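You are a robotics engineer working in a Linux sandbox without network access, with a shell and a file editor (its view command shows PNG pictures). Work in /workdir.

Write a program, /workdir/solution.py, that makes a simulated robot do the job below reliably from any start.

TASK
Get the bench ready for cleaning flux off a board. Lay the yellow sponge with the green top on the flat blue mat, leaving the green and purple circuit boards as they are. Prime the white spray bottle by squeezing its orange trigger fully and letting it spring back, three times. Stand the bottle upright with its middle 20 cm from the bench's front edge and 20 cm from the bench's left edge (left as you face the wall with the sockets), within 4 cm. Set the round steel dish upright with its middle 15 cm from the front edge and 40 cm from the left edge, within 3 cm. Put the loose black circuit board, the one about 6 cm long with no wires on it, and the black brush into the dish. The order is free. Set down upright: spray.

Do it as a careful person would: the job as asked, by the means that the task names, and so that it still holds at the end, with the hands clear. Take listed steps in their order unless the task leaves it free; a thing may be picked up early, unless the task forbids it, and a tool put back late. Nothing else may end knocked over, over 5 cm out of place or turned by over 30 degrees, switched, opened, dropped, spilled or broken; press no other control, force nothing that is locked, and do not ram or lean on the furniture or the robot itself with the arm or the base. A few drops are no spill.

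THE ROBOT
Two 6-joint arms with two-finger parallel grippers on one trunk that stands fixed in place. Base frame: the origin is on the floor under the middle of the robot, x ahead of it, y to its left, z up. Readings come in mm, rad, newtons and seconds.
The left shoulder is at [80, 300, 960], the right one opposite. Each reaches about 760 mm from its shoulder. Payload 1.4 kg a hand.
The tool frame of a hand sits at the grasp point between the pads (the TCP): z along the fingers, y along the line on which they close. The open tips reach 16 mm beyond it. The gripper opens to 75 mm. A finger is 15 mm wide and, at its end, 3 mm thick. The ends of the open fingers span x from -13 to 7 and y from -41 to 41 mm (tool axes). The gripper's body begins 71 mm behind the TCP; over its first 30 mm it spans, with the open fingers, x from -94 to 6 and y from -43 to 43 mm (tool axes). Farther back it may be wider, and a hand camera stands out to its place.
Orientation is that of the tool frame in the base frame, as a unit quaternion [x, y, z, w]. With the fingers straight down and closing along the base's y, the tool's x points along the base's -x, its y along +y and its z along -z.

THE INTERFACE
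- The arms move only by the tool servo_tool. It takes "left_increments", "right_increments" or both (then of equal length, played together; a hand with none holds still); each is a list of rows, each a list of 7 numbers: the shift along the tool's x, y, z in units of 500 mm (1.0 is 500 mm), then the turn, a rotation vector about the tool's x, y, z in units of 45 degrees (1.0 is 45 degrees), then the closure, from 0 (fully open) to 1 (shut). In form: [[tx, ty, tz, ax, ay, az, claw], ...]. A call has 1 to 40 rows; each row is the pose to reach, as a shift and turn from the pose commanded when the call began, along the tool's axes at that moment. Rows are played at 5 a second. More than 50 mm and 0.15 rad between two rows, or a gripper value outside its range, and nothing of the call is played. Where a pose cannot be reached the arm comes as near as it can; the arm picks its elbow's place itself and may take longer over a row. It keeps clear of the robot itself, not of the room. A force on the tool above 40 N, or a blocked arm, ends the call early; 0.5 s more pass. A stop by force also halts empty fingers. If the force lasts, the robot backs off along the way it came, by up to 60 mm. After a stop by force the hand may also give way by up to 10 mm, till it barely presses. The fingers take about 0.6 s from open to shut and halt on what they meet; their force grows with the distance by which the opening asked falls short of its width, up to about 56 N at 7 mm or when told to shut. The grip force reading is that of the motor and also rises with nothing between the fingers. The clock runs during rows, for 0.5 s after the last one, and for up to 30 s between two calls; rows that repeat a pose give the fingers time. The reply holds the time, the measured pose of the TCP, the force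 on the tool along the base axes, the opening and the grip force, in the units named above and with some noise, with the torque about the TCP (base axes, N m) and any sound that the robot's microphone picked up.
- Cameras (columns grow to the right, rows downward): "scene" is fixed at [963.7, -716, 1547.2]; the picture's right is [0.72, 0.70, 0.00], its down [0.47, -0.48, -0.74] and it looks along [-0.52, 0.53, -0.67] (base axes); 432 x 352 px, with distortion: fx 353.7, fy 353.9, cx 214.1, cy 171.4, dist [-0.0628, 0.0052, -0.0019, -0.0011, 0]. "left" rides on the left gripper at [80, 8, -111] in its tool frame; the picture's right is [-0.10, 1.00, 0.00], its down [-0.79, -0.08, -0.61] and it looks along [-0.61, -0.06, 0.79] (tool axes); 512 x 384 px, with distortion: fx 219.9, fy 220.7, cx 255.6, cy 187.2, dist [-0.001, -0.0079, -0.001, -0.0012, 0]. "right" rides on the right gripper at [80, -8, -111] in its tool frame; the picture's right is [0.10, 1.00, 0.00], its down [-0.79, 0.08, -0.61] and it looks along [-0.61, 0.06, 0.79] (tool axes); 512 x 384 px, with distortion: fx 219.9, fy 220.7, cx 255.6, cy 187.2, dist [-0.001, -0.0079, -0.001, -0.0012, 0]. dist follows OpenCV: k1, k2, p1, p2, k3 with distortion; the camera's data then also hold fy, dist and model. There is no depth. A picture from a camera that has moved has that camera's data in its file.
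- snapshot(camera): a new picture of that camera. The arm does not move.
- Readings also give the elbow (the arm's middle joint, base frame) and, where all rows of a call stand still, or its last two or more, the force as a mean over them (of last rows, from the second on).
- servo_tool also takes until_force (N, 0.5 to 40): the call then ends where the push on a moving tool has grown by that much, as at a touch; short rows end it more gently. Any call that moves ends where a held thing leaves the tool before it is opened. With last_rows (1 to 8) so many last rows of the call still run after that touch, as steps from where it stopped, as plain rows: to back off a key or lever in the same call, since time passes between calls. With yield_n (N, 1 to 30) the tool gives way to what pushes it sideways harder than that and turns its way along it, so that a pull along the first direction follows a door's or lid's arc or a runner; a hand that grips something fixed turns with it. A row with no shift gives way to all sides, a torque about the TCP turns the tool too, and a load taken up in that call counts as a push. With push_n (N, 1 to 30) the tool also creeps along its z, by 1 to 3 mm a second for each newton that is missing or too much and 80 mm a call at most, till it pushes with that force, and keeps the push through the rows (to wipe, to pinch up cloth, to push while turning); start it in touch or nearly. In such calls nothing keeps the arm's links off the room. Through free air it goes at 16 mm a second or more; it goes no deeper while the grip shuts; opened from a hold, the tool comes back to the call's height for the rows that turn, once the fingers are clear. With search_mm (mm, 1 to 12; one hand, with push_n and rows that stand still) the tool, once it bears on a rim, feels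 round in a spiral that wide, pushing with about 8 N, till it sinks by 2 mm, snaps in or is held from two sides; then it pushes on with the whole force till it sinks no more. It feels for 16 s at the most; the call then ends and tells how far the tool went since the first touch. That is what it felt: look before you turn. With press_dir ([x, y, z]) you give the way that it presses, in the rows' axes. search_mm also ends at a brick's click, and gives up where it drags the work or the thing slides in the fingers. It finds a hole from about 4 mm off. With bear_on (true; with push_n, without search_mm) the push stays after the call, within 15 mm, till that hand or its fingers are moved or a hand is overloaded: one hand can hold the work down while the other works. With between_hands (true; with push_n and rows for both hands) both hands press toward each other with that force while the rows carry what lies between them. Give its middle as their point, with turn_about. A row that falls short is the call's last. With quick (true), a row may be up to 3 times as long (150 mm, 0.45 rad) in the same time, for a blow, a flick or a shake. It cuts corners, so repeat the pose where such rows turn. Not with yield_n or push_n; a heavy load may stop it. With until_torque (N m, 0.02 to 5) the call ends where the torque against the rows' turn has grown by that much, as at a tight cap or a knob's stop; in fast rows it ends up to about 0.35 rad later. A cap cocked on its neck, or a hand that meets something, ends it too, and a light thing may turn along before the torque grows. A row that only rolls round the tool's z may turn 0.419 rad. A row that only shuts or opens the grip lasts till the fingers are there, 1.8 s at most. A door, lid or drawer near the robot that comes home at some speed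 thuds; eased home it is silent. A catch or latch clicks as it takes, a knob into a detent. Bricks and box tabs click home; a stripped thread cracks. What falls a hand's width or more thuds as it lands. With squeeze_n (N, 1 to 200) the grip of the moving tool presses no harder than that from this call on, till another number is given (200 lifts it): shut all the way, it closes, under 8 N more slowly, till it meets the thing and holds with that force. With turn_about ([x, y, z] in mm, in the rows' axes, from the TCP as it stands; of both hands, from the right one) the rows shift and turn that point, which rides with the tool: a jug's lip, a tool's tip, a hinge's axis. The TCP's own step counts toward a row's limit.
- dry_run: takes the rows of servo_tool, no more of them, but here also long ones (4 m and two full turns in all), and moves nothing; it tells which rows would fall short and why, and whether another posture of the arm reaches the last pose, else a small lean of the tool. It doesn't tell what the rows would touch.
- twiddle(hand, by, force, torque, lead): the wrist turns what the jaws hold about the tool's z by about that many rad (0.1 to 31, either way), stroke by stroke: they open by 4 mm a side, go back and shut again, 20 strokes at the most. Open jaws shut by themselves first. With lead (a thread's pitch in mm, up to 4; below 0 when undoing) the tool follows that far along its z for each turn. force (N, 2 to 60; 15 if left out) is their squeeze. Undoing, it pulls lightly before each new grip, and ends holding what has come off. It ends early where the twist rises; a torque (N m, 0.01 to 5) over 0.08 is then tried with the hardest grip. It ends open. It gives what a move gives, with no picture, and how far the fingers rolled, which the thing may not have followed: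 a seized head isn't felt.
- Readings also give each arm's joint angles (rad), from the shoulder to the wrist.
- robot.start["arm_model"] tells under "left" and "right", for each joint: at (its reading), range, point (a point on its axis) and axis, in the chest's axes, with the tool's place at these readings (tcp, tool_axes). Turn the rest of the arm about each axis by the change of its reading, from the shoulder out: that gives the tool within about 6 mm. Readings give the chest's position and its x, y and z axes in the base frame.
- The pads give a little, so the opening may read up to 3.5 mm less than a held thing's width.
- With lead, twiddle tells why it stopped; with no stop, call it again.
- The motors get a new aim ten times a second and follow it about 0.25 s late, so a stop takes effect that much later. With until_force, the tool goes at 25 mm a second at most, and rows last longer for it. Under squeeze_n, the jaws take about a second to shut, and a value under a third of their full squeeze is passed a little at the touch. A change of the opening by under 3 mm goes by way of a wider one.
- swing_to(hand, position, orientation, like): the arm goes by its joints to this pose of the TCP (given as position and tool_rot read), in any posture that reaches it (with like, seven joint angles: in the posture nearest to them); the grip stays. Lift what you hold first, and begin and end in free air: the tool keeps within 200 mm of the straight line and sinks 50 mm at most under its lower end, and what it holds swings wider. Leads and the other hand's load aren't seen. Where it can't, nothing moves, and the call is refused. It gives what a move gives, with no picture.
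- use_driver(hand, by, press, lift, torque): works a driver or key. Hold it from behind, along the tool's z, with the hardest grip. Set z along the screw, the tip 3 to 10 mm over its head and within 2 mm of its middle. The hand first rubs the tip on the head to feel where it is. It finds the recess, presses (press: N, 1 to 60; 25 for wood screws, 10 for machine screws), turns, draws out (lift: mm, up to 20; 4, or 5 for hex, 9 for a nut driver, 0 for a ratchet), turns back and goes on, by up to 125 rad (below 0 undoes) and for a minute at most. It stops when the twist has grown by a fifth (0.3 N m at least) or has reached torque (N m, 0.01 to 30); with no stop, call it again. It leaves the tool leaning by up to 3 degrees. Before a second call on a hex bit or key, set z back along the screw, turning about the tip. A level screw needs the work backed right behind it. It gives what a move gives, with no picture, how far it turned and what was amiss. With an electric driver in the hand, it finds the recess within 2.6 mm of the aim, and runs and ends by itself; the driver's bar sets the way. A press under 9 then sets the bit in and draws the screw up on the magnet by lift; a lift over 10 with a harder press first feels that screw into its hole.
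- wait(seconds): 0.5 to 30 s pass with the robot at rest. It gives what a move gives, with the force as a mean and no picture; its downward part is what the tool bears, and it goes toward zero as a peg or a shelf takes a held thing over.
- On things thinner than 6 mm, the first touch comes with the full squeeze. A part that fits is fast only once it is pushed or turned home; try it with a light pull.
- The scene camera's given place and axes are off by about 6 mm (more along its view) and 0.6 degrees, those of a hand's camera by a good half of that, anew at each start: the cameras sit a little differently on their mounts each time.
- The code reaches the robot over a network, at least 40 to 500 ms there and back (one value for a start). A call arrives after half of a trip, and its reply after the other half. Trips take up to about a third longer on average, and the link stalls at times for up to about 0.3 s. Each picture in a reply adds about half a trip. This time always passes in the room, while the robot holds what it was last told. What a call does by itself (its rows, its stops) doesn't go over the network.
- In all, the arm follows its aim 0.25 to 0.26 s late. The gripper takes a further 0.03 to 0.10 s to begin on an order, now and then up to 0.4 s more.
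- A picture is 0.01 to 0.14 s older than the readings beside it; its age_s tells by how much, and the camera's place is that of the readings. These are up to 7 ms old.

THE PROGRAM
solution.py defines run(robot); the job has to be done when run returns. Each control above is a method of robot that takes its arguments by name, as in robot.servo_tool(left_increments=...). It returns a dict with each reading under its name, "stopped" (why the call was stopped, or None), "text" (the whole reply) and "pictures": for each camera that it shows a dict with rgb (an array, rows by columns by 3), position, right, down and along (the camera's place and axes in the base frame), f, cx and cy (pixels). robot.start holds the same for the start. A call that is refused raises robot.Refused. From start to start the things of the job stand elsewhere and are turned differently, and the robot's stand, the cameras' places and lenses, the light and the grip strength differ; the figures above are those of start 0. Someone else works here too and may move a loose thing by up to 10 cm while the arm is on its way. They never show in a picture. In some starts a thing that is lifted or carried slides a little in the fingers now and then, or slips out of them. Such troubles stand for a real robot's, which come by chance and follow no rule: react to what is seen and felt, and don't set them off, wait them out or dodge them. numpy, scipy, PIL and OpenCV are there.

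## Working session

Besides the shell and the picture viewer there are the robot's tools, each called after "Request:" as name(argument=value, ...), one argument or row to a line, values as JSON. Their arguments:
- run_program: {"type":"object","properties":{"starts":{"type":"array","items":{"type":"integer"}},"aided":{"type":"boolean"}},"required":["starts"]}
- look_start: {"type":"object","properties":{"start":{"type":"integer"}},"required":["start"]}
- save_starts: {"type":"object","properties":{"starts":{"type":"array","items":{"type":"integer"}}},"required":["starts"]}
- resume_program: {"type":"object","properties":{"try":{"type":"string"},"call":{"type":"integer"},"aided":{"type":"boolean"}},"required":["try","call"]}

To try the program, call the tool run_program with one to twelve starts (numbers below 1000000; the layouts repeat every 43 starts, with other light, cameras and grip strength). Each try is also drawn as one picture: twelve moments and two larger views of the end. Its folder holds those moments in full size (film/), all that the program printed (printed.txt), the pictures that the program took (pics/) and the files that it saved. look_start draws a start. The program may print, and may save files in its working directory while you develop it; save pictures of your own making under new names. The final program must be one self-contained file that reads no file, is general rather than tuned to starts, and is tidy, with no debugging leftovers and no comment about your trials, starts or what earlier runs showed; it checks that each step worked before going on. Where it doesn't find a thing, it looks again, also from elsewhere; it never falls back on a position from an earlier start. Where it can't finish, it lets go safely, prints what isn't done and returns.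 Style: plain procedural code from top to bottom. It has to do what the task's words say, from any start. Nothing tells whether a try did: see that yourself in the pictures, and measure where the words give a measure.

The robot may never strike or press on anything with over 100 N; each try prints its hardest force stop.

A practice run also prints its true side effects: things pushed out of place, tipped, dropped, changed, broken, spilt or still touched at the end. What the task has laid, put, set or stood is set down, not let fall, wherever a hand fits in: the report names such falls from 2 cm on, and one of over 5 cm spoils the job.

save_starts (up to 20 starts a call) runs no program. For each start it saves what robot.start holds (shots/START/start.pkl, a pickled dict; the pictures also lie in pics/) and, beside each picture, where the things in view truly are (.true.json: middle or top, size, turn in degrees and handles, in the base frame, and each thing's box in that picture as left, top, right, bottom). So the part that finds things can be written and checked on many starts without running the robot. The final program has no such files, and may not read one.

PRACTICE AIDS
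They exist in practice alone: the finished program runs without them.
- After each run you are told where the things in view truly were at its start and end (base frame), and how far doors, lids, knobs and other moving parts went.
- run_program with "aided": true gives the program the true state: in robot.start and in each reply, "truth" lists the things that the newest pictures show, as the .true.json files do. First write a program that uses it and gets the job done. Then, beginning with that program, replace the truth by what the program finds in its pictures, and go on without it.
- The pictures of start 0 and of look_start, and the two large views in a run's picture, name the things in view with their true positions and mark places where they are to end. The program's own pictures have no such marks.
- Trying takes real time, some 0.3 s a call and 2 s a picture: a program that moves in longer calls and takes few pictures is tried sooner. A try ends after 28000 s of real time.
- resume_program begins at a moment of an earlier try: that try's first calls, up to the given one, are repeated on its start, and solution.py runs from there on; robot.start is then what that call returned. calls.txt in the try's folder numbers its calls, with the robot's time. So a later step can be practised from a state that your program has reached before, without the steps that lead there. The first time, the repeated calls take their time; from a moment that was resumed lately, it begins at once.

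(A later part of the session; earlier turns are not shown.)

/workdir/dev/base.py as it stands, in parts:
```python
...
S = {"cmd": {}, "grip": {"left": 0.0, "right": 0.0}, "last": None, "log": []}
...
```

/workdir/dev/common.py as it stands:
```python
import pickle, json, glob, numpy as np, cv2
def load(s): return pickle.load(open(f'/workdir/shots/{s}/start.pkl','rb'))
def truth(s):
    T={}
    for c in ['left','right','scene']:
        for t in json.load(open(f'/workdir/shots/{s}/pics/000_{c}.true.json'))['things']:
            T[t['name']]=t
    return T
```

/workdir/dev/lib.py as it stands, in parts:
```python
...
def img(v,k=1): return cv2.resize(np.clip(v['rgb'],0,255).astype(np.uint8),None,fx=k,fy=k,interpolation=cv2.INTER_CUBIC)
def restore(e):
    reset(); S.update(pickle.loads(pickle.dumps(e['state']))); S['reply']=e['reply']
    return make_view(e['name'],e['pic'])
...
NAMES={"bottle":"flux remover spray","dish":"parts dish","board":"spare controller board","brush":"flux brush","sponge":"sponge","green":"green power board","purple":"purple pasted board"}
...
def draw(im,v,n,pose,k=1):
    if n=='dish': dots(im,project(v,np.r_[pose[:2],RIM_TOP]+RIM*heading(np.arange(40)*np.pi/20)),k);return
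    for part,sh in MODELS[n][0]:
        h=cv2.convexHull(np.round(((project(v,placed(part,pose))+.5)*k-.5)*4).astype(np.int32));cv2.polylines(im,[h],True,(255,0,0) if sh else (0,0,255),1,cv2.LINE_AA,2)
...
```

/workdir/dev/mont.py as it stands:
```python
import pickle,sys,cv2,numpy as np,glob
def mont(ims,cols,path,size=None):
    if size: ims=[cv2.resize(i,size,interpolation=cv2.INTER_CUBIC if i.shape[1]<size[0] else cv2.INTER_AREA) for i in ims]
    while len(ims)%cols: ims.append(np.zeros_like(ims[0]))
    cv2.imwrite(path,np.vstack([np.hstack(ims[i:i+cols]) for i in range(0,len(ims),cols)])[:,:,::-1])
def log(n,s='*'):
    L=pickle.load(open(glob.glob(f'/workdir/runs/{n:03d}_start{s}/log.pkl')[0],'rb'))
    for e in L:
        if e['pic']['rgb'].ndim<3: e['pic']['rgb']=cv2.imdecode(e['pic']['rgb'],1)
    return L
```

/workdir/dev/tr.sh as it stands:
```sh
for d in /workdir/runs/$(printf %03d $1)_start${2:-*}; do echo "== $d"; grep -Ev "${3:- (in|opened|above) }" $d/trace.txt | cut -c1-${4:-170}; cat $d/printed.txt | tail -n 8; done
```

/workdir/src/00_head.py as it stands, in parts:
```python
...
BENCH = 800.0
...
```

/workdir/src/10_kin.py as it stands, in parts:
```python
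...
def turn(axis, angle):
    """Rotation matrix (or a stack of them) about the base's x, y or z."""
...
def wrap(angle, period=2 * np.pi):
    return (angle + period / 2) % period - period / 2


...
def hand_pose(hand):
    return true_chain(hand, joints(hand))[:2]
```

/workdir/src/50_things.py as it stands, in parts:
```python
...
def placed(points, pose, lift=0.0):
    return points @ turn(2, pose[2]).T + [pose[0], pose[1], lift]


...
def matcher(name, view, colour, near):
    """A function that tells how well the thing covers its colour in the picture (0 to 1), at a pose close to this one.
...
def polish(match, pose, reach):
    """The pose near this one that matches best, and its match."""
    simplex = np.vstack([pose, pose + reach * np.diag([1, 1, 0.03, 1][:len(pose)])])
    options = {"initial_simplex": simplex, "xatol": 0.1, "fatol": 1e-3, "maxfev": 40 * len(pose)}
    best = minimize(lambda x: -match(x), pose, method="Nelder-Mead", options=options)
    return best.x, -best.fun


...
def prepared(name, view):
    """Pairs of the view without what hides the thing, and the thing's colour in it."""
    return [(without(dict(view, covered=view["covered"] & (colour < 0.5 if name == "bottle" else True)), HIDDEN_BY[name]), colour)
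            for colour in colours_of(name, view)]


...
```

Request:
run_program(
  starts=[7,14,25,24,28,11],
  aided=true,
)

```text
start 7: the program ran to its end; ended at 679 s after 264 calls; force stops 0; side effects: none; picture: runs/016_start7/film.png
truly, at the start (base frame, mm): sponge middle [445.0, 123.0, 816.0]; blue heat-proof board middle [675.0, 80.0, 802.0], turned -90.0 degrees; flux remover spray middle [442.0, 285.0, 912.0], turned 100.0 degrees; flux remover spray trigger middle [447.0, 254.0, 980.0], turned to -0.0 degrees (shut 0.0, open 20.0); bench left corner top [500.0, 170.0, 800.0], turned -90.0 degrees; parts dish middle [413.0, -163.0, 821.0], turned -1.0 degrees; spare controller board middle [566.0, -312.0, 806.0], turned 72.0 degrees; flux brush middle [475.0, -411.0, 805.0], turned 85.0 degrees
truly, at the end (base frame, mm): sponge middle [704.0, -32.0, 820.0]; blue heat-proof board middle [675.0, 80.0, 802.0], turned -90.0 degrees; flux remover spray middle [516.0, 192.0, 912.0], turned 56.0 degrees; flux remover spray trigger middle [499.0, 166.0, 980.0], turned to -0.0 degrees (shut 0.0, open 20.0); bench left corner top [500.0, 170.0, 800.0], turned -90.0 degrees; parts dish middle [482.0, 10.0, 821.0], turned 0.0 degrees; spare controller board middle [464.0, 38.0, 820.0], turned 40.0 degrees; flux brush middle [481.0, 11.0, 837.0], turned 49.0 degrees
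truly, parts that move: flux remover spray trigger turns from 0 (shut) to 20 (open) degrees: -0 at the start, -0 to 20 on the way, -0 at the end; station heat dial turns from -80 (shut) to 80 (open) degrees: -80 at the start, -80 to -80 on the way, -80 at the end
All done.

start 14: the program ran to its end; ended at 693 s after 325 calls; force stops 0; side effects: none; picture: runs/016_start14/film.png
truly, at the start (base frame, mm): sponge middle [361.0, 132.0, 816.0]; blue heat-proof board middle [675.0, 80.0, 802.0], turned -90.0 degrees; flux remover spray middle [437.0, 303.0, 912.0], turned -91.0 degrees; flux remover spray trigger middle [437.0, 334.0, 980.0], turned to -0.0 degrees (shut 0.0, open 20.0); bench left corner top [500.0, 170.0, 800.0], turned -90.0 degrees; parts dish middle [412.0, -134.0, 821.0], turned -129.0 degrees; spare controller board middle [579.0, -154.0, 806.0], turned 119.0 degrees; flux brush middle [512.0, -404.0, 805.0], turned 88.0 degrees; black shrink sleeve middle [745.0, -220.0, 802.0], turned 10.0 degrees; red shrink sleeve middle [770.0, -180.0, 802.0], turned -25.0 degrees; purple pasted board middle [665.0, 15.0, 806.0], turned -98.0 degrees
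truly, at the end (base frame, mm): sponge middle [651.0, 190.0, 820.0]; blue heat-proof board middle [675.0, 80.0, 802.0], turned -90.0 degrees; flux remover spray middle [513.0, 213.0, 912.0], turned -32.0 degrees; flux remover spray trigger middle [487.0, 230.0, 980.0], turned to -0.0 degrees (shut 0.0, open 20.0); bench left corner top [500.0, 170.0, 800.0], turned -90.0 degrees; parts dish middle [485.0, 5.0, 821.0], turned -113.0 degrees; spare controller board middle [502.0, -20.0, 820.0], turned -150.0 degrees; flux brush middle [486.0, 6.0, 838.0], turned 10.0 degrees
truly, parts that move: flux remover spray trigger turns from 0 (shut) to 20 (open) degrees: -0 at the start, -0 to 20 on the way, -0 at the end; station heat dial turns from -80 (shut) to 80 (open) degrees: -80 at the start, -80 to -80 on the way, -80 at the end
All done.

start 25: the program ran to its end; ended at 619 s after 285 calls; force stops 0; side effects: none; picture: runs/016_start25/film.png
truly, at the start (base frame, mm): sponge middle [454.0, 152.0, 816.0]; blue heat-proof board middle [675.0, 80.0, 802.0], turned -90.0 degrees; flux remover spray middle [446.0, 258.0, 912.0], turned 174.0 degrees; flux remover spray trigger middle [476.0, 255.0, 980.0], turned to -0.0 degrees (shut 0.0, open 20.0); bench left corner top [500.0, 170.0, 800.0], turned -90.0 degrees; parts dish middle [457.0, -128.0, 821.0], turned -78.0 degrees; spare controller board middle [606.0, -256.0, 806.0], turned 78.0 degrees; flux brush middle [569.0, -416.0, 805.0], turned 81.0 degrees
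truly, at the end (base frame, mm): sponge middle [654.0, 189.0, 820.0]; blue heat-proof board middle [675.0, 80.0, 802.0], turned -90.0 degrees; flux remover spray middle [523.0, 202.0, 912.0], turned -104.0 degrees; flux remover spray trigger middle [530.0, 232.0, 980.0], turned to -0.0 degrees (shut 0.0, open 20.0); bench left corner top [500.0, 170.0, 800.0], turned -90.0 degrees; parts dish middle [482.0, 11.0, 821.0], turned -71.0 degrees; spare controller board middle [461.0, 25.0, 820.0], turned 59.0 degrees; flux brush middle [490.0, 21.0, 832.0], turned -130.0 degrees
truly, parts that move: flux remover spray trigger turns from 0 (shut) to 20 (open) degrees: -0 at the start, -0 to 20 on the way, -0 at the end; station heat dial turns from -80 (shut) to 80 (open) degrees: -80 at the start, -80 to -80 on the way, -80 at the end; station power key slides from 0 (shut) to 2 (open) mm: -0 at the start, -0 to -0 on the way, -0 at the end
All done.

start 24: the program crashed; ended at 436 s after 198 calls; force stops 0; side effects: spray tipped; sponge doesn't lie flat; picture: runs/016_start24/film.png
truly, at the start (base frame, mm): sponge middle [546.0, 44.0, 816.0]; blue heat-proof board middle [725.0, -20.0, 802.0], turned -90.0 degrees; flux remover spray middle [567.0, 160.0, 912.0], turned -172.0 degrees; flux remover spray trigger middle [598.0, 164.0, 980.0], turned to -0.0 degrees (shut 0.0, open 20.0); bench left corner top [550.0, 70.0, 800.0], turned -90.0 degrees; parts dish middle [481.0, -225.0, 821.0], turned 22.0 degrees; spare controller board middle [625.0, -238.0, 806.0], turned 10.0 degrees; flux brush middle [568.0, -438.0, 805.0], turned -36.0 degrees; iron cord middle [805.0, 252.0, 806.0]; green power board middle [725.0, 20.0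, 809.0], turned -84.0 degrees
truly, at the end (base frame, mm): sponge middle [673.0, 18.0, 851.0]; blue heat-proof board middle [726.0, -21.0, 802.0], turned -90.0 degrees; flux remover spray middle [663.0, -6.0, 824.0], turned -98.0 degrees; flux remover spray trigger middle [734.0, 15.0, 823.0], turned to -0.0 degrees (shut 0.0, open 20.0); parts dish middle [481.0, -225.0, 821.0], turned 22.0 degrees; spare controller board middle [625.0, -238.0, 806.0], turned 10.0 degrees; flux brush middle [568.0, -438.0, 805.0], turned -36.0 degrees; purple pasted board middle [716.0, -86.0, 806.0], turned -98.0 degrees; M3 screw middle [749.0, -291.0, 803.0], turned -50.0 degrees; black shrink sleeve middle [795.0, -320.0, 802.0], turned 10.0 degrees; red shrink sleeve middle [820.0, -280.0, 802.0], turned -25.0 degrees; solder reel middle [850.0, -161.0, 814.0], turned -90.0 degrees; green power board middle [728.0, 17.0, 809.0], turned -86.0 degrees; black wire spool middle [900.0, -235.0, 814.0], turned -65.0 degrees; brass wool pot middle [890.0, -70.0, 816.0], turned -90.0 degrees
truly, parts that move: flux remover spray trigger turns from 0 (shut) to 20 (open) degrees: -0 at the start, -0 to 20 on the way, -0 at the end; station heat dial turns from -80 (shut) to 80 (open) degrees: -80 at the start, -80 to -80 on the way, -80 at the end; station power key slides from 0 (shut) to 2 (open) mm: -0 at the start, -0 to -0 on the way, -0 at the end
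Traceback (most recent call last):
  File "solution.py", line 1756, in run
    _run(robot)
    ~~~~^^^^^^^
  File "solution.py", line 1719, in run
    if not (tries_left and (any(attempt(job, unfinished, False) for job in jobs) or any(attempt(job, MOVABLE, True) for job in jobs))):
                            ~~~^^^^^^^^^^^^^^^^^^^^^^^^^^^^^^^^^^^^^^^^^^^^^^^^^
  File "solution.py", line 1719, in <genexpr>
    if not (tries_left and (any(attempt(job, unfinished, False) for job in jobs) or any(attempt(job, MOVABLE, True) for job in jobs))):
                                ~~~~~~~^^^^^^^^^^^^^^^^^^^^^^^^
  File "solution.py", line 1681, in attempt
    move = next_move(name, loose)
  File "solution.py", line 1390, in next_move
    freed = plan(name, goals(name))
                       ~~~~~^^^^^^
  File "solution.py", line 1243, in goals
    poses = S["things"]["dish"] * [1, 1, 0] + 31 * side[:, None] * heading(yaw + np.pi / 2) + np.outer(yaw, UP)
            ~~~~~~~~~~~^^^^^^^^
KeyError: 'dish'

start 28: the program ran to its end; ended at 569 s after 246 calls; force stops 0; side effects: none; picture: runs/016_start28/film.png
truly, at the start (base frame, mm): sponge middle [401.0, 85.0, 816.0]; blue heat-proof board middle [675.0, 30.0, 802.0], turned -90.0 degrees; flux remover spray middle [417.0, 236.0, 912.0], turned 70.0 degrees; flux remover spray trigger middle [406.0, 207.0, 980.0], turned to -0.0 degrees (shut 0.0, open 20.0); bench left corner top [500.0, 120.0, 800.0], turned -90.0 degrees; parts dish middle [430.0, -217.0, 821.0], turned -168.0 degrees; spare controller board middle [569.0, -273.0, 806.0], turned 28.0 degrees; flux brush middle [548.0, -403.0, 805.0], turned 10.0 degrees
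truly, at the end (base frame, mm): sponge middle [703.0, -83.0, 820.0]; blue heat-proof board middle [675.0, 30.0, 802.0], turned -90.0 degrees; flux remover spray middle [516.0, 153.0, 912.0], turned -34.0 degrees; flux remover spray trigger middle [490.0, 171.0, 980.0], turned to -0.0 degrees (shut 0.0, open 20.0); parts dish middle [481.0, -44.0, 821.0], turned -169.0 degrees; spare controller board middle [497.0, -69.0, 820.0], turned 29.0 degrees; flux brush middle [486.0, -42.0, 831.0], turned 32.0 degrees
truly, parts that move: flux remover spray trigger turns from 0 (shut) to 20 (open) degrees: -0 at the start, -0 to 20 on the way, -0 at the end; station heat dial turns from -80 (shut) to 80 (open) degrees: -80 at the start, -80 to -80 on the way, -80 at the end; station power key slides from 0 (shut) to 2 (open) mm: -0 at the start, -0 to -0 on the way, -0 at the end; hot plate power key slides from 0 (shut) to 2 (open) mm: -0 at the start, -0 to -0 on the way, -0 at the end
All done.

start 11: the program ran to its end; ended at 672 s after 264 calls; force stops 0; side effects: spray on the floor; spray was dropped, not set down; picture: runs/016_start11/film.png
truly, at the start (base frame, mm): sponge middle [400.0, 87.0, 816.0]; blue heat-proof board middle [675.0, 30.0, 802.0], turned -90.0 degrees; flux remover spray middle [555.0, 255.0, 912.0], turned -88.0 degrees; flux remover spray trigger middle [554.0, 286.0, 980.0], turned to -0.0 degrees (shut 0.0, open 20.0); bench left corner top [500.0, 120.0, 800.0], turned -90.0 degrees; parts dish middle [414.0, -254.0, 821.0], turned 153.0 degrees; spare controller board middle [599.0, -323.0, 806.0], turned -154.0 degrees; flux brush middle [476.0, -427.0, 805.0], turned -155.0 degrees
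truly, at the end (base frame, mm): sponge middle [657.0, 137.0, 820.0]; blue heat-proof board middle [675.0, 30.0, 802.0], turned -90.0 degrees; bench left corner top [500.0, 120.0, 800.0], turned -90.0 degrees; parts dish middle [477.0, -38.0, 821.0], turned 157.0 degrees; spare controller board middle [496.0, -63.0, 820.0], turned -150.0 degrees; flux brush middle [476.0, -37.0, 837.0], turned -150.0 degrees
truly, parts that move: flux remover spray trigger turns from 0 (shut) to 20 (open) degrees: -0 at the start, -0 to 20 on the way, -0 at the end; station heat dial turns from -80 (shut) to 80 (open) degrees: -80 at the start, -80 to -80 on the way, -80 at the end; station power key slides from 0 (shut) to 2 (open) mm: -0 at the start, -0 to -0 on the way, -0 at the end
Not done: standing the bottle at its place.
```

```bash
cd /workdir; sh dev/tr.sh 16 24 ' (calibration|above|in|half|open) ' 190 | head -60;  sh dev/tr.sh 16 11 ' (calibration|above|in|half|open) ' 190 | sed -n '16,70p'
```

```text
== /workdir/runs/016_start24
7 check bottle [-0. -8.] z912 t0 | dish [-1. -4.] z821 t0 | board [-1. -3.] z806 t0 | brush [-2.  1.] z805 t7 | sponge [-2. -3.] z816 tNone
92 check bottle [-7.  1.] z912 t0 | dish [-11.   5.] z821 t0 | board [-7.  2.] z806 t0 | brush [-7.  4.] z805 t7 | sponge [-9.  4.] z816 tNone
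92 move bottle right [549.8 159.8   0.2] [ 584.3 -352.3    0. ] 6.80 1.40 22 61.00
120 fit [ 0.8 -2.1  0. ] 0.91632307
124 fit [-0.3  0.3  0. ] 0.9226769
134 grip True 23.70 58.10 [ 1.2 -2.4  2.2]
137   borne [ 1.  -3.   3.1] [-7.5 -8.4 -5.3]
139   lifted [ 1.3 -2.8  0.2] [-1.6 -2.5 -3.5]
142   seg [ 1.  -2.1 -6.3] 23.70 [ 612.   56. 1063.] bottle [626.  57. 963.] y-171.0 t1 sponge [546.  44. 816.] yNone tNone
147   seg [ 0.5 -3.5 -1.7] 23.70 [ 651.  -49. 1048.] bottle [664. -47. 949.] y-173.0 t1
150   seg [-2.  -1.7  0.6] 23.70 [ 653. -152. 1042.] bottle [ 666. -151.  939.] y-176.0 t1
152   seg [ 1.1 -0.8  2.6] 23.70 [ 627. -258. 1053.] bottle [ 640. -259.  950.] y-178.0 t1 board [ 625. -238.  806.] y10.0 t0
155   seg [ 0.3 -0.5  0.7] 23.70 [ 585. -353. 1042.] bottle [ 597. -353.  939.] y179.0 t1
155 carried True 23.70 [ 0.3 -0.5  0.7]
160 settled [-0.3 -0.4  1.2] [-0.5  0.6 -3.8]
162 down [ 1.9 -0.4  7. ] [ 0.8  0.1 -2.3]
165 opened [ 1.1 -1.4  4.2] [-1.2  0.1  1.8]
175 check bottle [-4.  2.] z912 t0 | dish [-8.  1.] z821 t0 | board [-7.  2.] z806 t0 | brush [-7.  4.] z805 t7 | sponge [-10.   5.] z816 tNone
175 move sponge left [536.5  48.6   2.5] [687.8  94.9   3.3] 5.84 0.87 64 29.00
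184 hover sponge [ 0.5 -2.4  0. ]
191 hover sponge [ 1.5 -1.3 -0. ]
197 grip True 57.90 1.80 [ 2.6 -1.6  3.1]
199   lifted [-0.3 -0.7 -0.9] [ 1.7  0.9 -1.8]
201   seg [-2.  -0.7 -1.8] 53.30 [590.  66. 847.] sponge [600.  58. 831.] yNone tNone
204   seg [-1.5 -1.3 -1.5] 53.30 [650.  84. 856.] sponge [660.  76. 839.] yNone tNone
205   seg [-1.8 -1.7 -6.2] 53.30 [680.  92. 851.] sponge [689.  86. 835.] yNone tNone
208 carried True 53.30 [0.6 0.2 0.2]
215 settled [-0.1 -0.4  2.6] [ 4.4 -2.3 -0.1]
217 down [ 1.8 -2.6  6.4] [ 1.7 -1.2  2.7]
218 opened [-0.1 -1.3  0.1] [ 0.3 -1.1  1.7]
229 check bottle [-4.  2.] z912 t0 | dish [-10.   3.] z821 t0 | board [-7.  1.] z806 t0 | brush [-7.  4.] z805 t7 | sponge [-4.  4.] z820 tNone
229 move bottle right [ 585.8 -349.1   -0. ] [567.5  98.3   1. ] 1.08 1.20 22 61.00
247 fit [ 2.8 -2.2  0. ] 0.9209776
254 fit [ 1.5 -2.1  0. ] 0.9278024
265 grip True 23.70 57.50 [0.6 0.1 3.6]
267   borne [0.4 0.1 4.3] [-2.3 -0.3 -2.1]
269   lifted [ 0.7 -1.   0.9] [-2.   0.8 -5.3]
272   seg [ 0.9 -0.7  0.9] 23.70 [ 634. -273. 1051.] bottle [ 642. -275.  949.] y-173.0 t1 board [ 625. -238.  806.] y10.0 t0
275   seg [-0.1 -0.5  1.4] 23.70 [ 662. -195. 1051.] bottle [ 670. -196.  950.] y-162.0 t1 board [ 625. -238.  806.] y10.0 t0
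277   seg [-0.6 -1.1  2.1] 23.70 [ 668. -118. 1043.] bottle [ 678. -121.  942.] y-151.0 t1
280   seg [-1.7  1.2 -1.2] 23.70 [ 649.  -40. 1049.] bottle [659. -42. 948.] y-141.0 t1
283   seg [-0.   0.8 -7.4] 23.70 [ 612.   34. 1062.] bottle [620.  33. 959.] y-130.0 t2
288   seg [ 0.6 -0.   1.6] 23.70 [ 568.   98. 1047.] bottle [578.  97. 944.] y-120.0 t1
288 carried True 23.70 [ 0.6 -0.   1.6]
291 settled [-0.3  0.8  1.1] [-8.7 -5.2 -8.7]
294 down [-0.1  1.3  6.9] [-2.9 -1.6 -5.8]
297 opened [0.2 0.8 3.9] [4.7 3.4 2.2]
308 check bottle [-7.  2.] z912 t0 | dish [-11.   5.] z821 t0 | board [-7.  1.] z806 t0 | brush [-7.  4.] z805 t7 | sponge [-4.  4.] z820 tNone
308 prime left 1.50
322 fit [ 3.4 -1.  -0. ] 0.93937534
326 fit [-0.1  0.3 -0. ] 0.93128353
338 trigger 51.10 28.30 [20.] [-0.9 -2.6 -1.5]
345 trigger 50.90 28.40 [20.] [-1.1 -3.  -2.1]
352 trigger 49.90 27.80 [20.] [-0.7 -2.4 -2.1]
356 opened [ 0.1 -0.8 -2.6] [-0.6  0.   1.3]
368 check bottle [  82. -116.] z824 t92 | dish [-11.   4.] z821 t0 | board [-7.  2.] z806 t0 | brush [-8.  4.] z805 t7 | sponge unseen | sponge [14. 68.] z849 tNone
368 search sponge
397 move bottle right [ 743.  -131.     1.3] [568.7  97.8   1.3] 2.81 1.35 31 33.00
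410 fit [ -3.6 -11.5   0. ] 9.4682105e-07
143 opened [1.4 0.6 1.7] [0.9 0.1 1.8]
158 check bottle [-1. -1.] z912 t0 | dish [ 6. -2.] z821 t0 | board [ 1. -2.] z806 t0 | brush [-2. -4.] z805 t7 | sponge [ 1. -2.] z820 tNone
158 move bottle left [554.4 244.    1.6] [527.4 143.5   1.3] 2.85 1.35 31 33.00
174 fit [ 1.7  0.8 -0. ] 0.9301595
179 fit [ 1.  -1.3  0. ] 0.929138
189 grip True 32.20 51.20 [-0.9 -0.1 -0.1]
191   borne [0.6 0.4 1.5] [-3.6 -0.3 -4.3]
193   lifted [ 0.6  1.5 -1.7] [-0.6 -0.6 -3.2]
196   seg [ 1.9 -1.2  2. ] 32.20 [533. 171. 992.] bottle [540. 180. 945.] y-101.0 t2
198   seg [ 1.  -1.6 -0.2] 32.20 [524. 143. 990.] bottle [532. 153. 944.] y-106.0 t2
198 carried True 32.20 [ 1.  -1.6 -0.2]
202 settled [ 0.5 -1.8 -0. ] [ 0.8 -0.4 -4.7]
204 down [ 1.2 -1.5  1.6] [ 1.4  0.8 -2.6]
208 opened [-0.5 -0.8  0.1] [ 0.4  0.1 -0.4]
217 check bottle [ 0. -2.] z912 t0 | dish [ 6. -2.] z821 t0 | board [ 0. -2.] z806 t0 | brush [-2. -4.] z805 t7 | sponge [ 1. -2.] z820 tNone
217 prime left 1.50
258 fit [ 3.3  0.4 -0.1] 0.89063823
263 fit [ 0.5 -0.4  0. ] 0.9039395
272 trigger 51.20 29.10 [20.] [-1.4 -1.  -0.4]
278 trigger 51.00 29.20 [20.] [-0.8 -0.6 -1.6]
285 trigger 50.10 30.10 [20.] [-0.2  1.  -2.4]
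290 opened [ 0.1  2.7 -2.9] [-2.   0.8  1.7]
320 check bottle unseen | bottle [ 177. -319.] z112 t0 | dish [ 6. -2.] z821 t0 | board [ 0. -2.] z806 t0 | brush [-2. -4.] z805 t7 | sponge [ 1. -2.] z820 tNone
332 move bottle right [ 694.1 -485.4   -1.8] [528.7 153.3   4.7] 2.83 1.35 31 42.00
356 fit [ 2.1 11.8  0. ] 0.0
356 not seen bottle
358 opened [-1.4 -1.9 -1. ] [-0.4  0.2  2. ]
366 check bottle unseen | dish [ 6. -2.] z821 t0 | board [ 0. -2.] z806 t0 | brush [-2. -4.] z805 t7 | sponge [ 1. -2.] z820 tNone
378 confirm bottle
383 move dish right [ 419.9 -256.     0.1] [478.6 -51.7   0. ] 0.01 0.30 3 30.00
398 hover dish [-4.3 -3.   0. ]
401 hover dish [0.1 0.4 0. ]
408 grip True 4.30 51.50 [ 3.1 -2.2  2.4]
410   borne [ 3.3 -2.5  3.4] [-0.1 -1.6 -1.3]
412   lifted [1.9 1.  1.6] [ 0.3  0.5 -5. ]
415   seg [-0.3  2.2  2.2] 3.90 [391. -93. 867.] dish [ 454. -117.  849.] y158.0 t3
417   seg [0.3 0.9 3.5] 3.90 [417. -13. 869.] dish [479. -38. 851.] y157.0 t3
419 carried True 3.90 [-1.6 -0.8 -2.4]
424 settled [-0.5  0.   0.1] [ 2.6  2.1 -3.8]
426 down [-0.5  1.9  5.4] [-1.2 -1.6  0.3]
430 opened [-2.   2.2 -0. ] [-3.  -2.1  0.4]
443 check bottle unseen | dish [ 3. -4.] z821 t0 | board [ 1. -2.] z806 t0 | brush [-1. -4.] z805 t7 | sponge [ 1. -2.] z820 tNone
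472 move board right [ 599.7 -325.1    0.5] [495.  -68.5   0.5] 0.44 0.40 29 58.00
482 hover board [-3.6 -3.5 -0. ]
490 hover board [-1.1 -2.8 -0. ]
498 grip True 28.40 28.10 [ 1.5 -0.1  0.8]
500   lifted [-1.2 -1.1 -3.7] [-0.8 -0.2 -2.8]
502   seg [-1.6  1.4 -1.1] 28.40 [ 546. -206.  839.] board [ 548. -201.  824.] y-152.0 t0
505   seg [-0.4  0.3  0.2] 28.40 [500. -84. 878.] dish [477. -38. 821.] y157.0 t0 board [502. -78. 863.] y-150.0 t0
506   seg [-2.1 -1.4  0.5] 28.40 [493. -70. 878.] dish [477. -38. 821.] y157.0 t0 board [494. -64. 864.] y-149.0 t0
506 carried True 28.40 [-2.1 -1.4  0.5]
506 dish [-1.  -0.3  0. ]
510 settled [-0.4  0.9  1.3] [ 0.7 -0.7  0.9]
512 down [0.5 0.9 5. ] [1.6 0.2 3.2]
514 opened [1.  0.1 5. ] [-0.5  0.1 -0.3]
```

View /workdir/runs/016_start11/film.png

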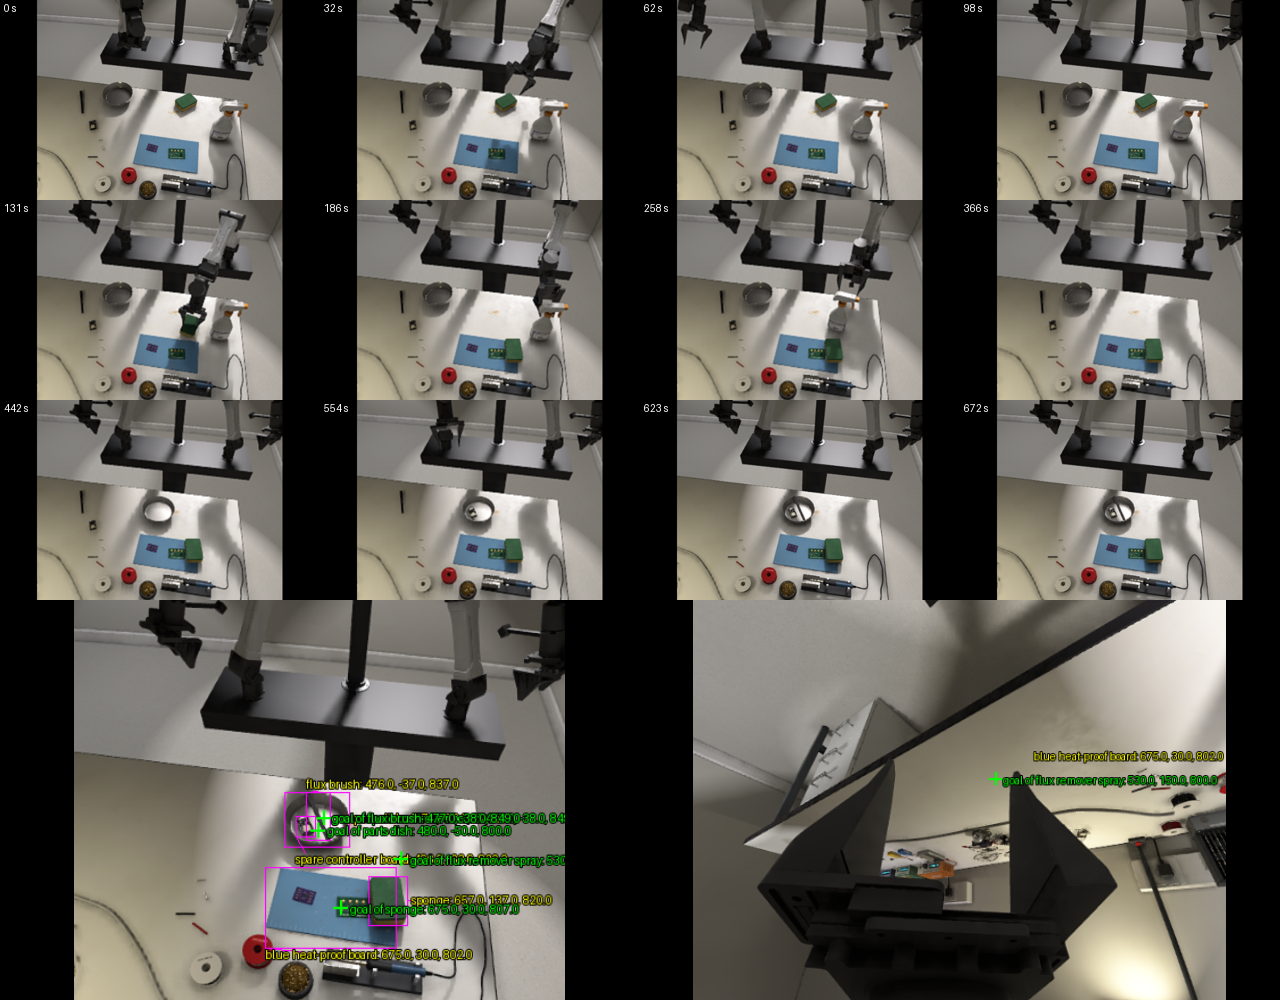

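```bash
cd /workdir/dev; cat > p1.py <<'EOF'
from lib import *
run=int(sys.argv[1]);ims=[]
for s in sys.argv[2:]:
    L=log(run,int(s))
    for i,e in enumerate(L):
        if e['tag']=='priming':
            v=restore(e);h=e['name'];T={t['name']:t for t in e['truth']};p,R=hand_pose(h);t=T.get(NAMES['bottle']);g=T.get('flux remover spray trigger')
            b=S['things']['bottle'];M=turn(2,b[2]);o=np.r_[b[:2],BENCH]
            print(s,i,h[0],round(e['reply']['t']),'tcp',((p-o)@M).round(1),'bottle',t and (((t['centre']-o)@M).round(1),round(float(np.degrees(wrap(np.radians(t['yaw'])+np.pi-b[2])))),t['tilt']),'trig',g and ((g['centre']-o)@M).round(1))
            im=img(v,2)[60:500,250:780];cv2.putText(im,f'{s}:{i}',(3,14),0,0.5,(255,0,255));ims.append(im)
mont(ims,4,'a.png',(320,266))
EOF
python3 p1.py 16 11 24 7 14 25 28; python3 p1.py 16 11 24 25 >/dev/null; awk '$1>283 && $1<302' ../runs/016_start11/joints.txt | cut -c1-220
```

```text
11 36 l 268 tcp [ 13.9  -0.5 149. ] bottle (array([ 10.4,   3.4, 113. ]), 2, 1) trig [ 41.5   2.8 180. ]
11 37 l 275 tcp [ 14.4  -1.3 148. ] bottle (array([ 15.3,   4.6, 113. ]), 3, 1) trig [ 45.9   5.9 180. ]
11 38 l 282 tcp [ 15.3  -1.9 148.1] bottle (array([ 20.2,   5.8, 114. ]), 5, 2) trig [ 48.8   6.6 182. ]
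11 39 l 288 tcp [ 16.6  -1.5 146. ] bottle (array([ 23.3,   5.5, 114. ]), 4, 3) trig [ 49.8   6.8 184. ]
24 43 l 334 tcp [ 13.7  -2.1 146.9] bottle (array([ 10.9,  -9.8, 112. ]), 1, 0) trig [ 41.8  -9.2 180. ]
24 44 l 342 tcp [ 12.3  -2.6 147.8] bottle (array([ 14.8,  -8.7, 113. ]), 4, 1) trig [ 45.2  -7.1 181. ]
24 45 l 348 tcp [ 12.6  -2.6 146.8] bottle (array([ 17.1,  -8.5, 114. ]), 4, 2) trig [ 45.2  -7.1 183. ]
24 46 l 355 tcp [ 13.3  -2.5 146.3] bottle (array([ 19.3,  -8.4, 114. ]), 4, 4) trig [ 46.1  -6.6 184. ]
7 42 l 417 tcp [ 15.3   1.1 147.2] bottle (array([ 11.6,  -3.5, 112. ]), -2, 0) trig [ 41.9  -5.1 180. ]
7 43 l 424 tcp [ 15.4   1.6 149.8] bottle (array([ 15.2,  -5.7, 113. ]), -7, 1) trig [ 46.8  -8.  180. ]
7 44 l 430 tcp [ 16.7   1.5 149.6] bottle (array([ 19.3,  -5.6, 113. ]), -8, 1) trig [ 48.9  -8.5 182. ]
7 45 l 437 tcp [ 15.9   2.  151.7] bottle (array([ 21. ,  -4.2, 113. ]), -9, 2) trig [ 49.7  -7.3 182. ]
14 39 l 259 tcp [ 14.6  -2.3 147.6] bottle (array([ -0.1,  -3.4, 113. ]), -1, 1) trig [ 30.4  -4.6 180. ]
14 40 l 265 tcp [ 14.8  -2.4 147.8] bottle (array([  4.7,  -1.7, 113. ]), 5, 1) trig [ 34.6  -0.2 180. ]
14 41 l 270 tcp [ 14.8  -2.4 149. ] bottle (array([  5.2,  -0.9, 113. ]), 8, 1) trig [ 36.3   2.3 180. ]
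14 42 l 276 tcp [ 16.8  -2.6 148.6] bottle (array([  9.1,  -2.3, 113. ]), 8, 1) trig [ 38.    1.2 182. ]
25 43 l 332 tcp [ 13.   -1.9 147.3] bottle (array([  7.6,   0.3, 112. ]), 2, 0) trig [ 38.    1.3 180. ]
25 44 l 337 tcp [ 13.3  -3.  149.2] bottle (array([ 10.7,   0.9, 113. ]), 7, 1) trig [ 41.    4.1 180. ]
25 45 l 343 tcp [ 12.5  -3.5 149.9] bottle (array([ 11. ,   2.3, 112. ]), 11, 0) trig [ 41.2   7.7 180. ]
25 46 l 349 tcp [ 13.8  -4.  151.3] bottle (array([  8.8,   2.2, 112. ]), 15, 0) trig [ 38.4  10.7 180. ]
28 36 l 283 tcp [ 14.2  -2.7 149.5] bottle (array([  6. ,   3.3, 113. ]), 1, 1) trig [ 36.6   2.5 181. ]
28 37 l 289 tcp [ 14.7  -3.1 151.6] bottle (array([ 13. ,   4.7, 113. ]), 7, 2) trig [ 43.7   6.2 181. ]
28 38 l 295 tcp [ 14.7  -3.8 152.3] bottle (array([ 10.1,   7.7, 113. ]), 17, 1) trig [ 40.3  15.6 180. ]
28 39 l 301 tcp [ 14.3  -4.6 152. ] bottle (array([ 12. ,  12.5, 113. ]), 23, 1) trig [ 39.3  23.4 181. ]
285.0 l n5 [310,321,2414,-1099,1618,-15] [0,0,0,0,0,0] [0,1,0,5,-2,2] [-3,-2,-2,17,0,8] [-1000,1000,-1000,1000,-1000,-1000] [1,-2,-4,3,1,0] [-0.2,1.0,-2.4]
286.2 l n1 [310,321,2414,-1099,1618,-15] [0,0,0,0,0,0] [0,0,0,2,2,-2] [-3,-2,-2,19,2,6] [-1000,1000,-1000,1000,-1000,-1000] [1,-2,-4,3,1,0] [-0.2,1.4,-2.9]
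288.3 l n5 [310,321,2414,-1099,1618,-15] [0,0,0,0,0,0] [-2,0,0,0,1,-3] [-5,-2,-2,19,3,3] [-1000,1000,-1000,1000,-1000,-1000] [1,-2,-4,3,1,0] [0.1,2.7,-2.9]
289.9 l n2 [310,321,2414,-1099,1618,-15] [0,0,0,0,0,0] [0,0,0,0,0,0] [-5,-2,-2,19,3,3] [-1000,1000,-1000,1000,-1000,-1000] [1,-2,-4,3,1,0] [0.1,2.7,-2.9]
292.6 l n9 [334,35,2753,-1152,1642,-13] [24,-286,338,-53,24,2] [25,-282,340,-54,20,0] [-4,2,-1,18,-1,1] [1000,-1000,1000,-885,1000,-11] [1,-2,-4,3,1,0] [-0.5,1.6,-4.7]
293.6 l n1 [334,35,2753,-1152,1642,-13] [0,0,0,0,0,0] [0,0,0,0,0,0] [-4,2,-1,18,-1,1] [1000,-1000,1000,-885,1000,-11] [1,-2,-4,3,1,0] [-0.5,1.6,-4.7]
```

View /workdir/dev/a.png

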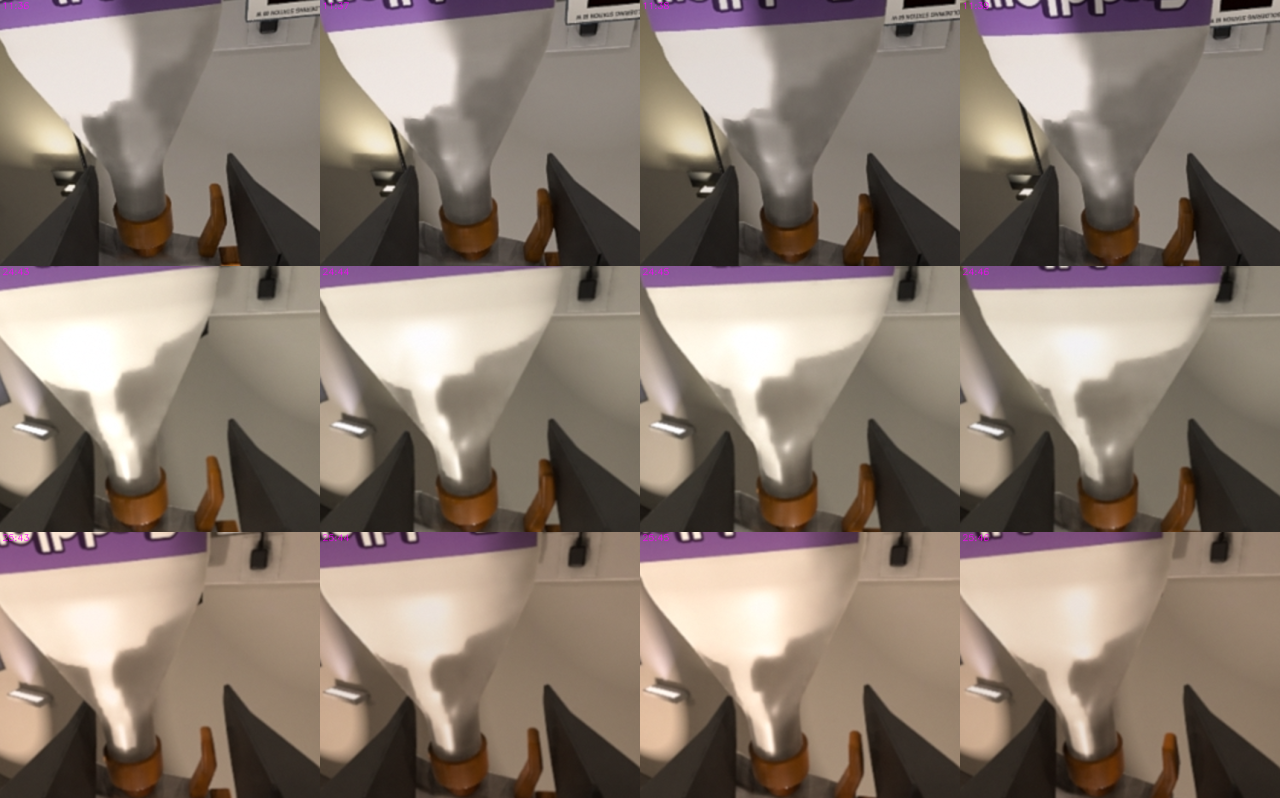

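```bash
cd /workdir/dev; grep -h "half" ../runs/016*/trace.txt | head -12; cat > p2.py <<'EOF'
from lib import *
run=int(sys.argv[1]);ims=[]
for s in sys.argv[2:]:
    L=log(run,int(s));first=None
    for i,e in enumerate(L):
        if e['tag']=='priming':
            v=restore(e);h=e['name'];T={t['name']:t for t in e['truth']};t=T.get(NAMES['bottle']);g=T.get('flux remover spray trigger')
            b=S['things']['bottle'];M=turn(2,b[2]);o=np.r_[b[:2],BENCH]
            start=np.r_[b,0]
            res=[polish(lambda x:m(x)-np.sum(((x-start)/[70,70,3,30])**2),start,5.) for m in [matcher('bottle',*pair,b) for pair in prepared('bottle',v)]]
            x,sc=max(res,key=lambda r:r[1])
            tr=(g['centre']-o)@M
            print(s,i,'fit',(np.r_[(x-start)[:2],0]@M)[:2].round(1),round(np.degrees(x[2]-b[2])),'lift',x[3].round(1),'sc',round(float(sc),2),'| trig fit',((placed(np.array([41.,0,0]),x)-o*[1,1,0])@M)[:2].round(1),'true',tr[:2].round(1),'yaw',round(float(np.degrees(wrap(np.radians(t['yaw'])+np.pi-b[2])))))
            im=img(v,2);draw(im,v,'bottle',x[:3],2);im=im[260:640,250:780].copy();cv2.putText(im,f'{s}:{i}',(3,14),0,0.5,(255,0,255));ims.append(im)
mont(ims,4,'a.png',(320,230))
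EOF
python3 p2.py 16 11 24 7 14 28
```

```text
273   half 60.00 8.10 [3.1]
280   half 59.20 6.20 [3.7]
286   half 58.20 6.40 [4.5]
263   half 58.60 8.30 [6.2]
269   half 58.10 9.30 [7.1]
274   half 57.80 7.90 [7.]
340   half 58.30 9.30 [5.8]
346   half 58.40 6.30 [4.1]
353   half 56.30 8.00 [7.3]
336   half 59.60 7.90 [4.1]
341   half 59.70 8.20 [4.9]
347   half 60.60 7.90 [2.9]
11 36 fit [ 1.8 -2.6] 1 lift -0.4 sc 0.94 | trig fit [42.8 -2.2] true [41.5  2.8] yaw 2
11 37 fit [5.6 0.6] -1 lift -1.4 sc 0.92 | trig fit [46.6  0.1] true [45.9  5.9] yaw 3
11 38 fit [ 7.  -0.7] 4 lift 0.4 sc 0.92 | trig fit [47.9  2. ] true [48.8  6.6] yaw 5
11 39 fit [8.4 1.1] 6 lift -0.9 sc 0.91 | trig fit [49.1  5.6] true [49.8  6.8] yaw 4
24 43 fit [-0.8 -2.8] 1 lift 0.7 sc 0.93 | trig fit [40.2 -2.2] true [41.8 -9.2] yaw 1
24 44 fit [ 4.2 -1.4] 4 lift -0.4 sc 0.94 | trig fit [45.1  1.2] true [45.2 -7.1] yaw 4
24 45 fit [ 3.9 -1. ] 6 lift -0.5 sc 0.93 | trig fit [44.7  3. ] true [45.2 -7.1] yaw 4
24 46 fit [4.7 0.4] 6 lift -0.1 sc 0.93 | trig fit [45.5  4.4] true [46.1 -6.6] yaw 4
7 42 fit [1.7 0.3] -1 lift 0.2 sc 0.91 | trig fit [42.7 -0.4] true [41.9 -5.1] yaw -2
7 43 fit [5.8 0.9] -7 lift 1.3 sc 0.91 | trig fit [46.5 -4. ] true [46.8 -8. ] yaw -7
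7 44 fit [8.1 0.7] -8 lift 1.0 sc 0.91 | trig fit [48.7 -4.8] true [48.9 -8.5] yaw -8
7 45 fit [7.7 1.3] -9 lift 0.3 sc 0.9 | trig fit [48.2 -4.9] true [49.7 -7.3] yaw -9
14 39 fit [-0.1 -1.5] -1 lift 0.8 sc 0.87 | trig fit [40.9 -2.4] true [30.4 -4.6] yaw -1
14 40 fit [ 4.6 -0.3] 6 lift 0.5 sc 0.87 | trig fit [45.4  3.8] true [34.6 -0.2] yaw 5
14 41 fit [5.6 0.4] 7 lift 0.9 sc 0.89 | trig fit [46.3  5.5] true [36.3  2.3] yaw 8
14 42 fit [7.4 1.1] 7 lift 0.3 sc 0.87 | trig fit [48.1  6.3] true [38.   1.2] yaw 8
28 36 fit [-0.1 -2.8] -1 lift 0.3 sc 0.88 | trig fit [40.9 -3.7] true [36.6  2.5] yaw 1
28 37 fit [ 6.3 -0.6] 4 lift -1.2 sc 0.88 | trig fit [47.2  2.3] true [43.7  6.2] yaw 7
28 38 fit [ 3.9 -0.8] 16 lift 1.2 sc 0.9 | trig fit [43.3 10.6] true [40.3 15.6] yaw 17
28 39 fit [5.5 2.4] 10 lift 1.3 sc 0.86 | trig fit [45.9  9.5] true [39.3 23.4] yaw 23
```

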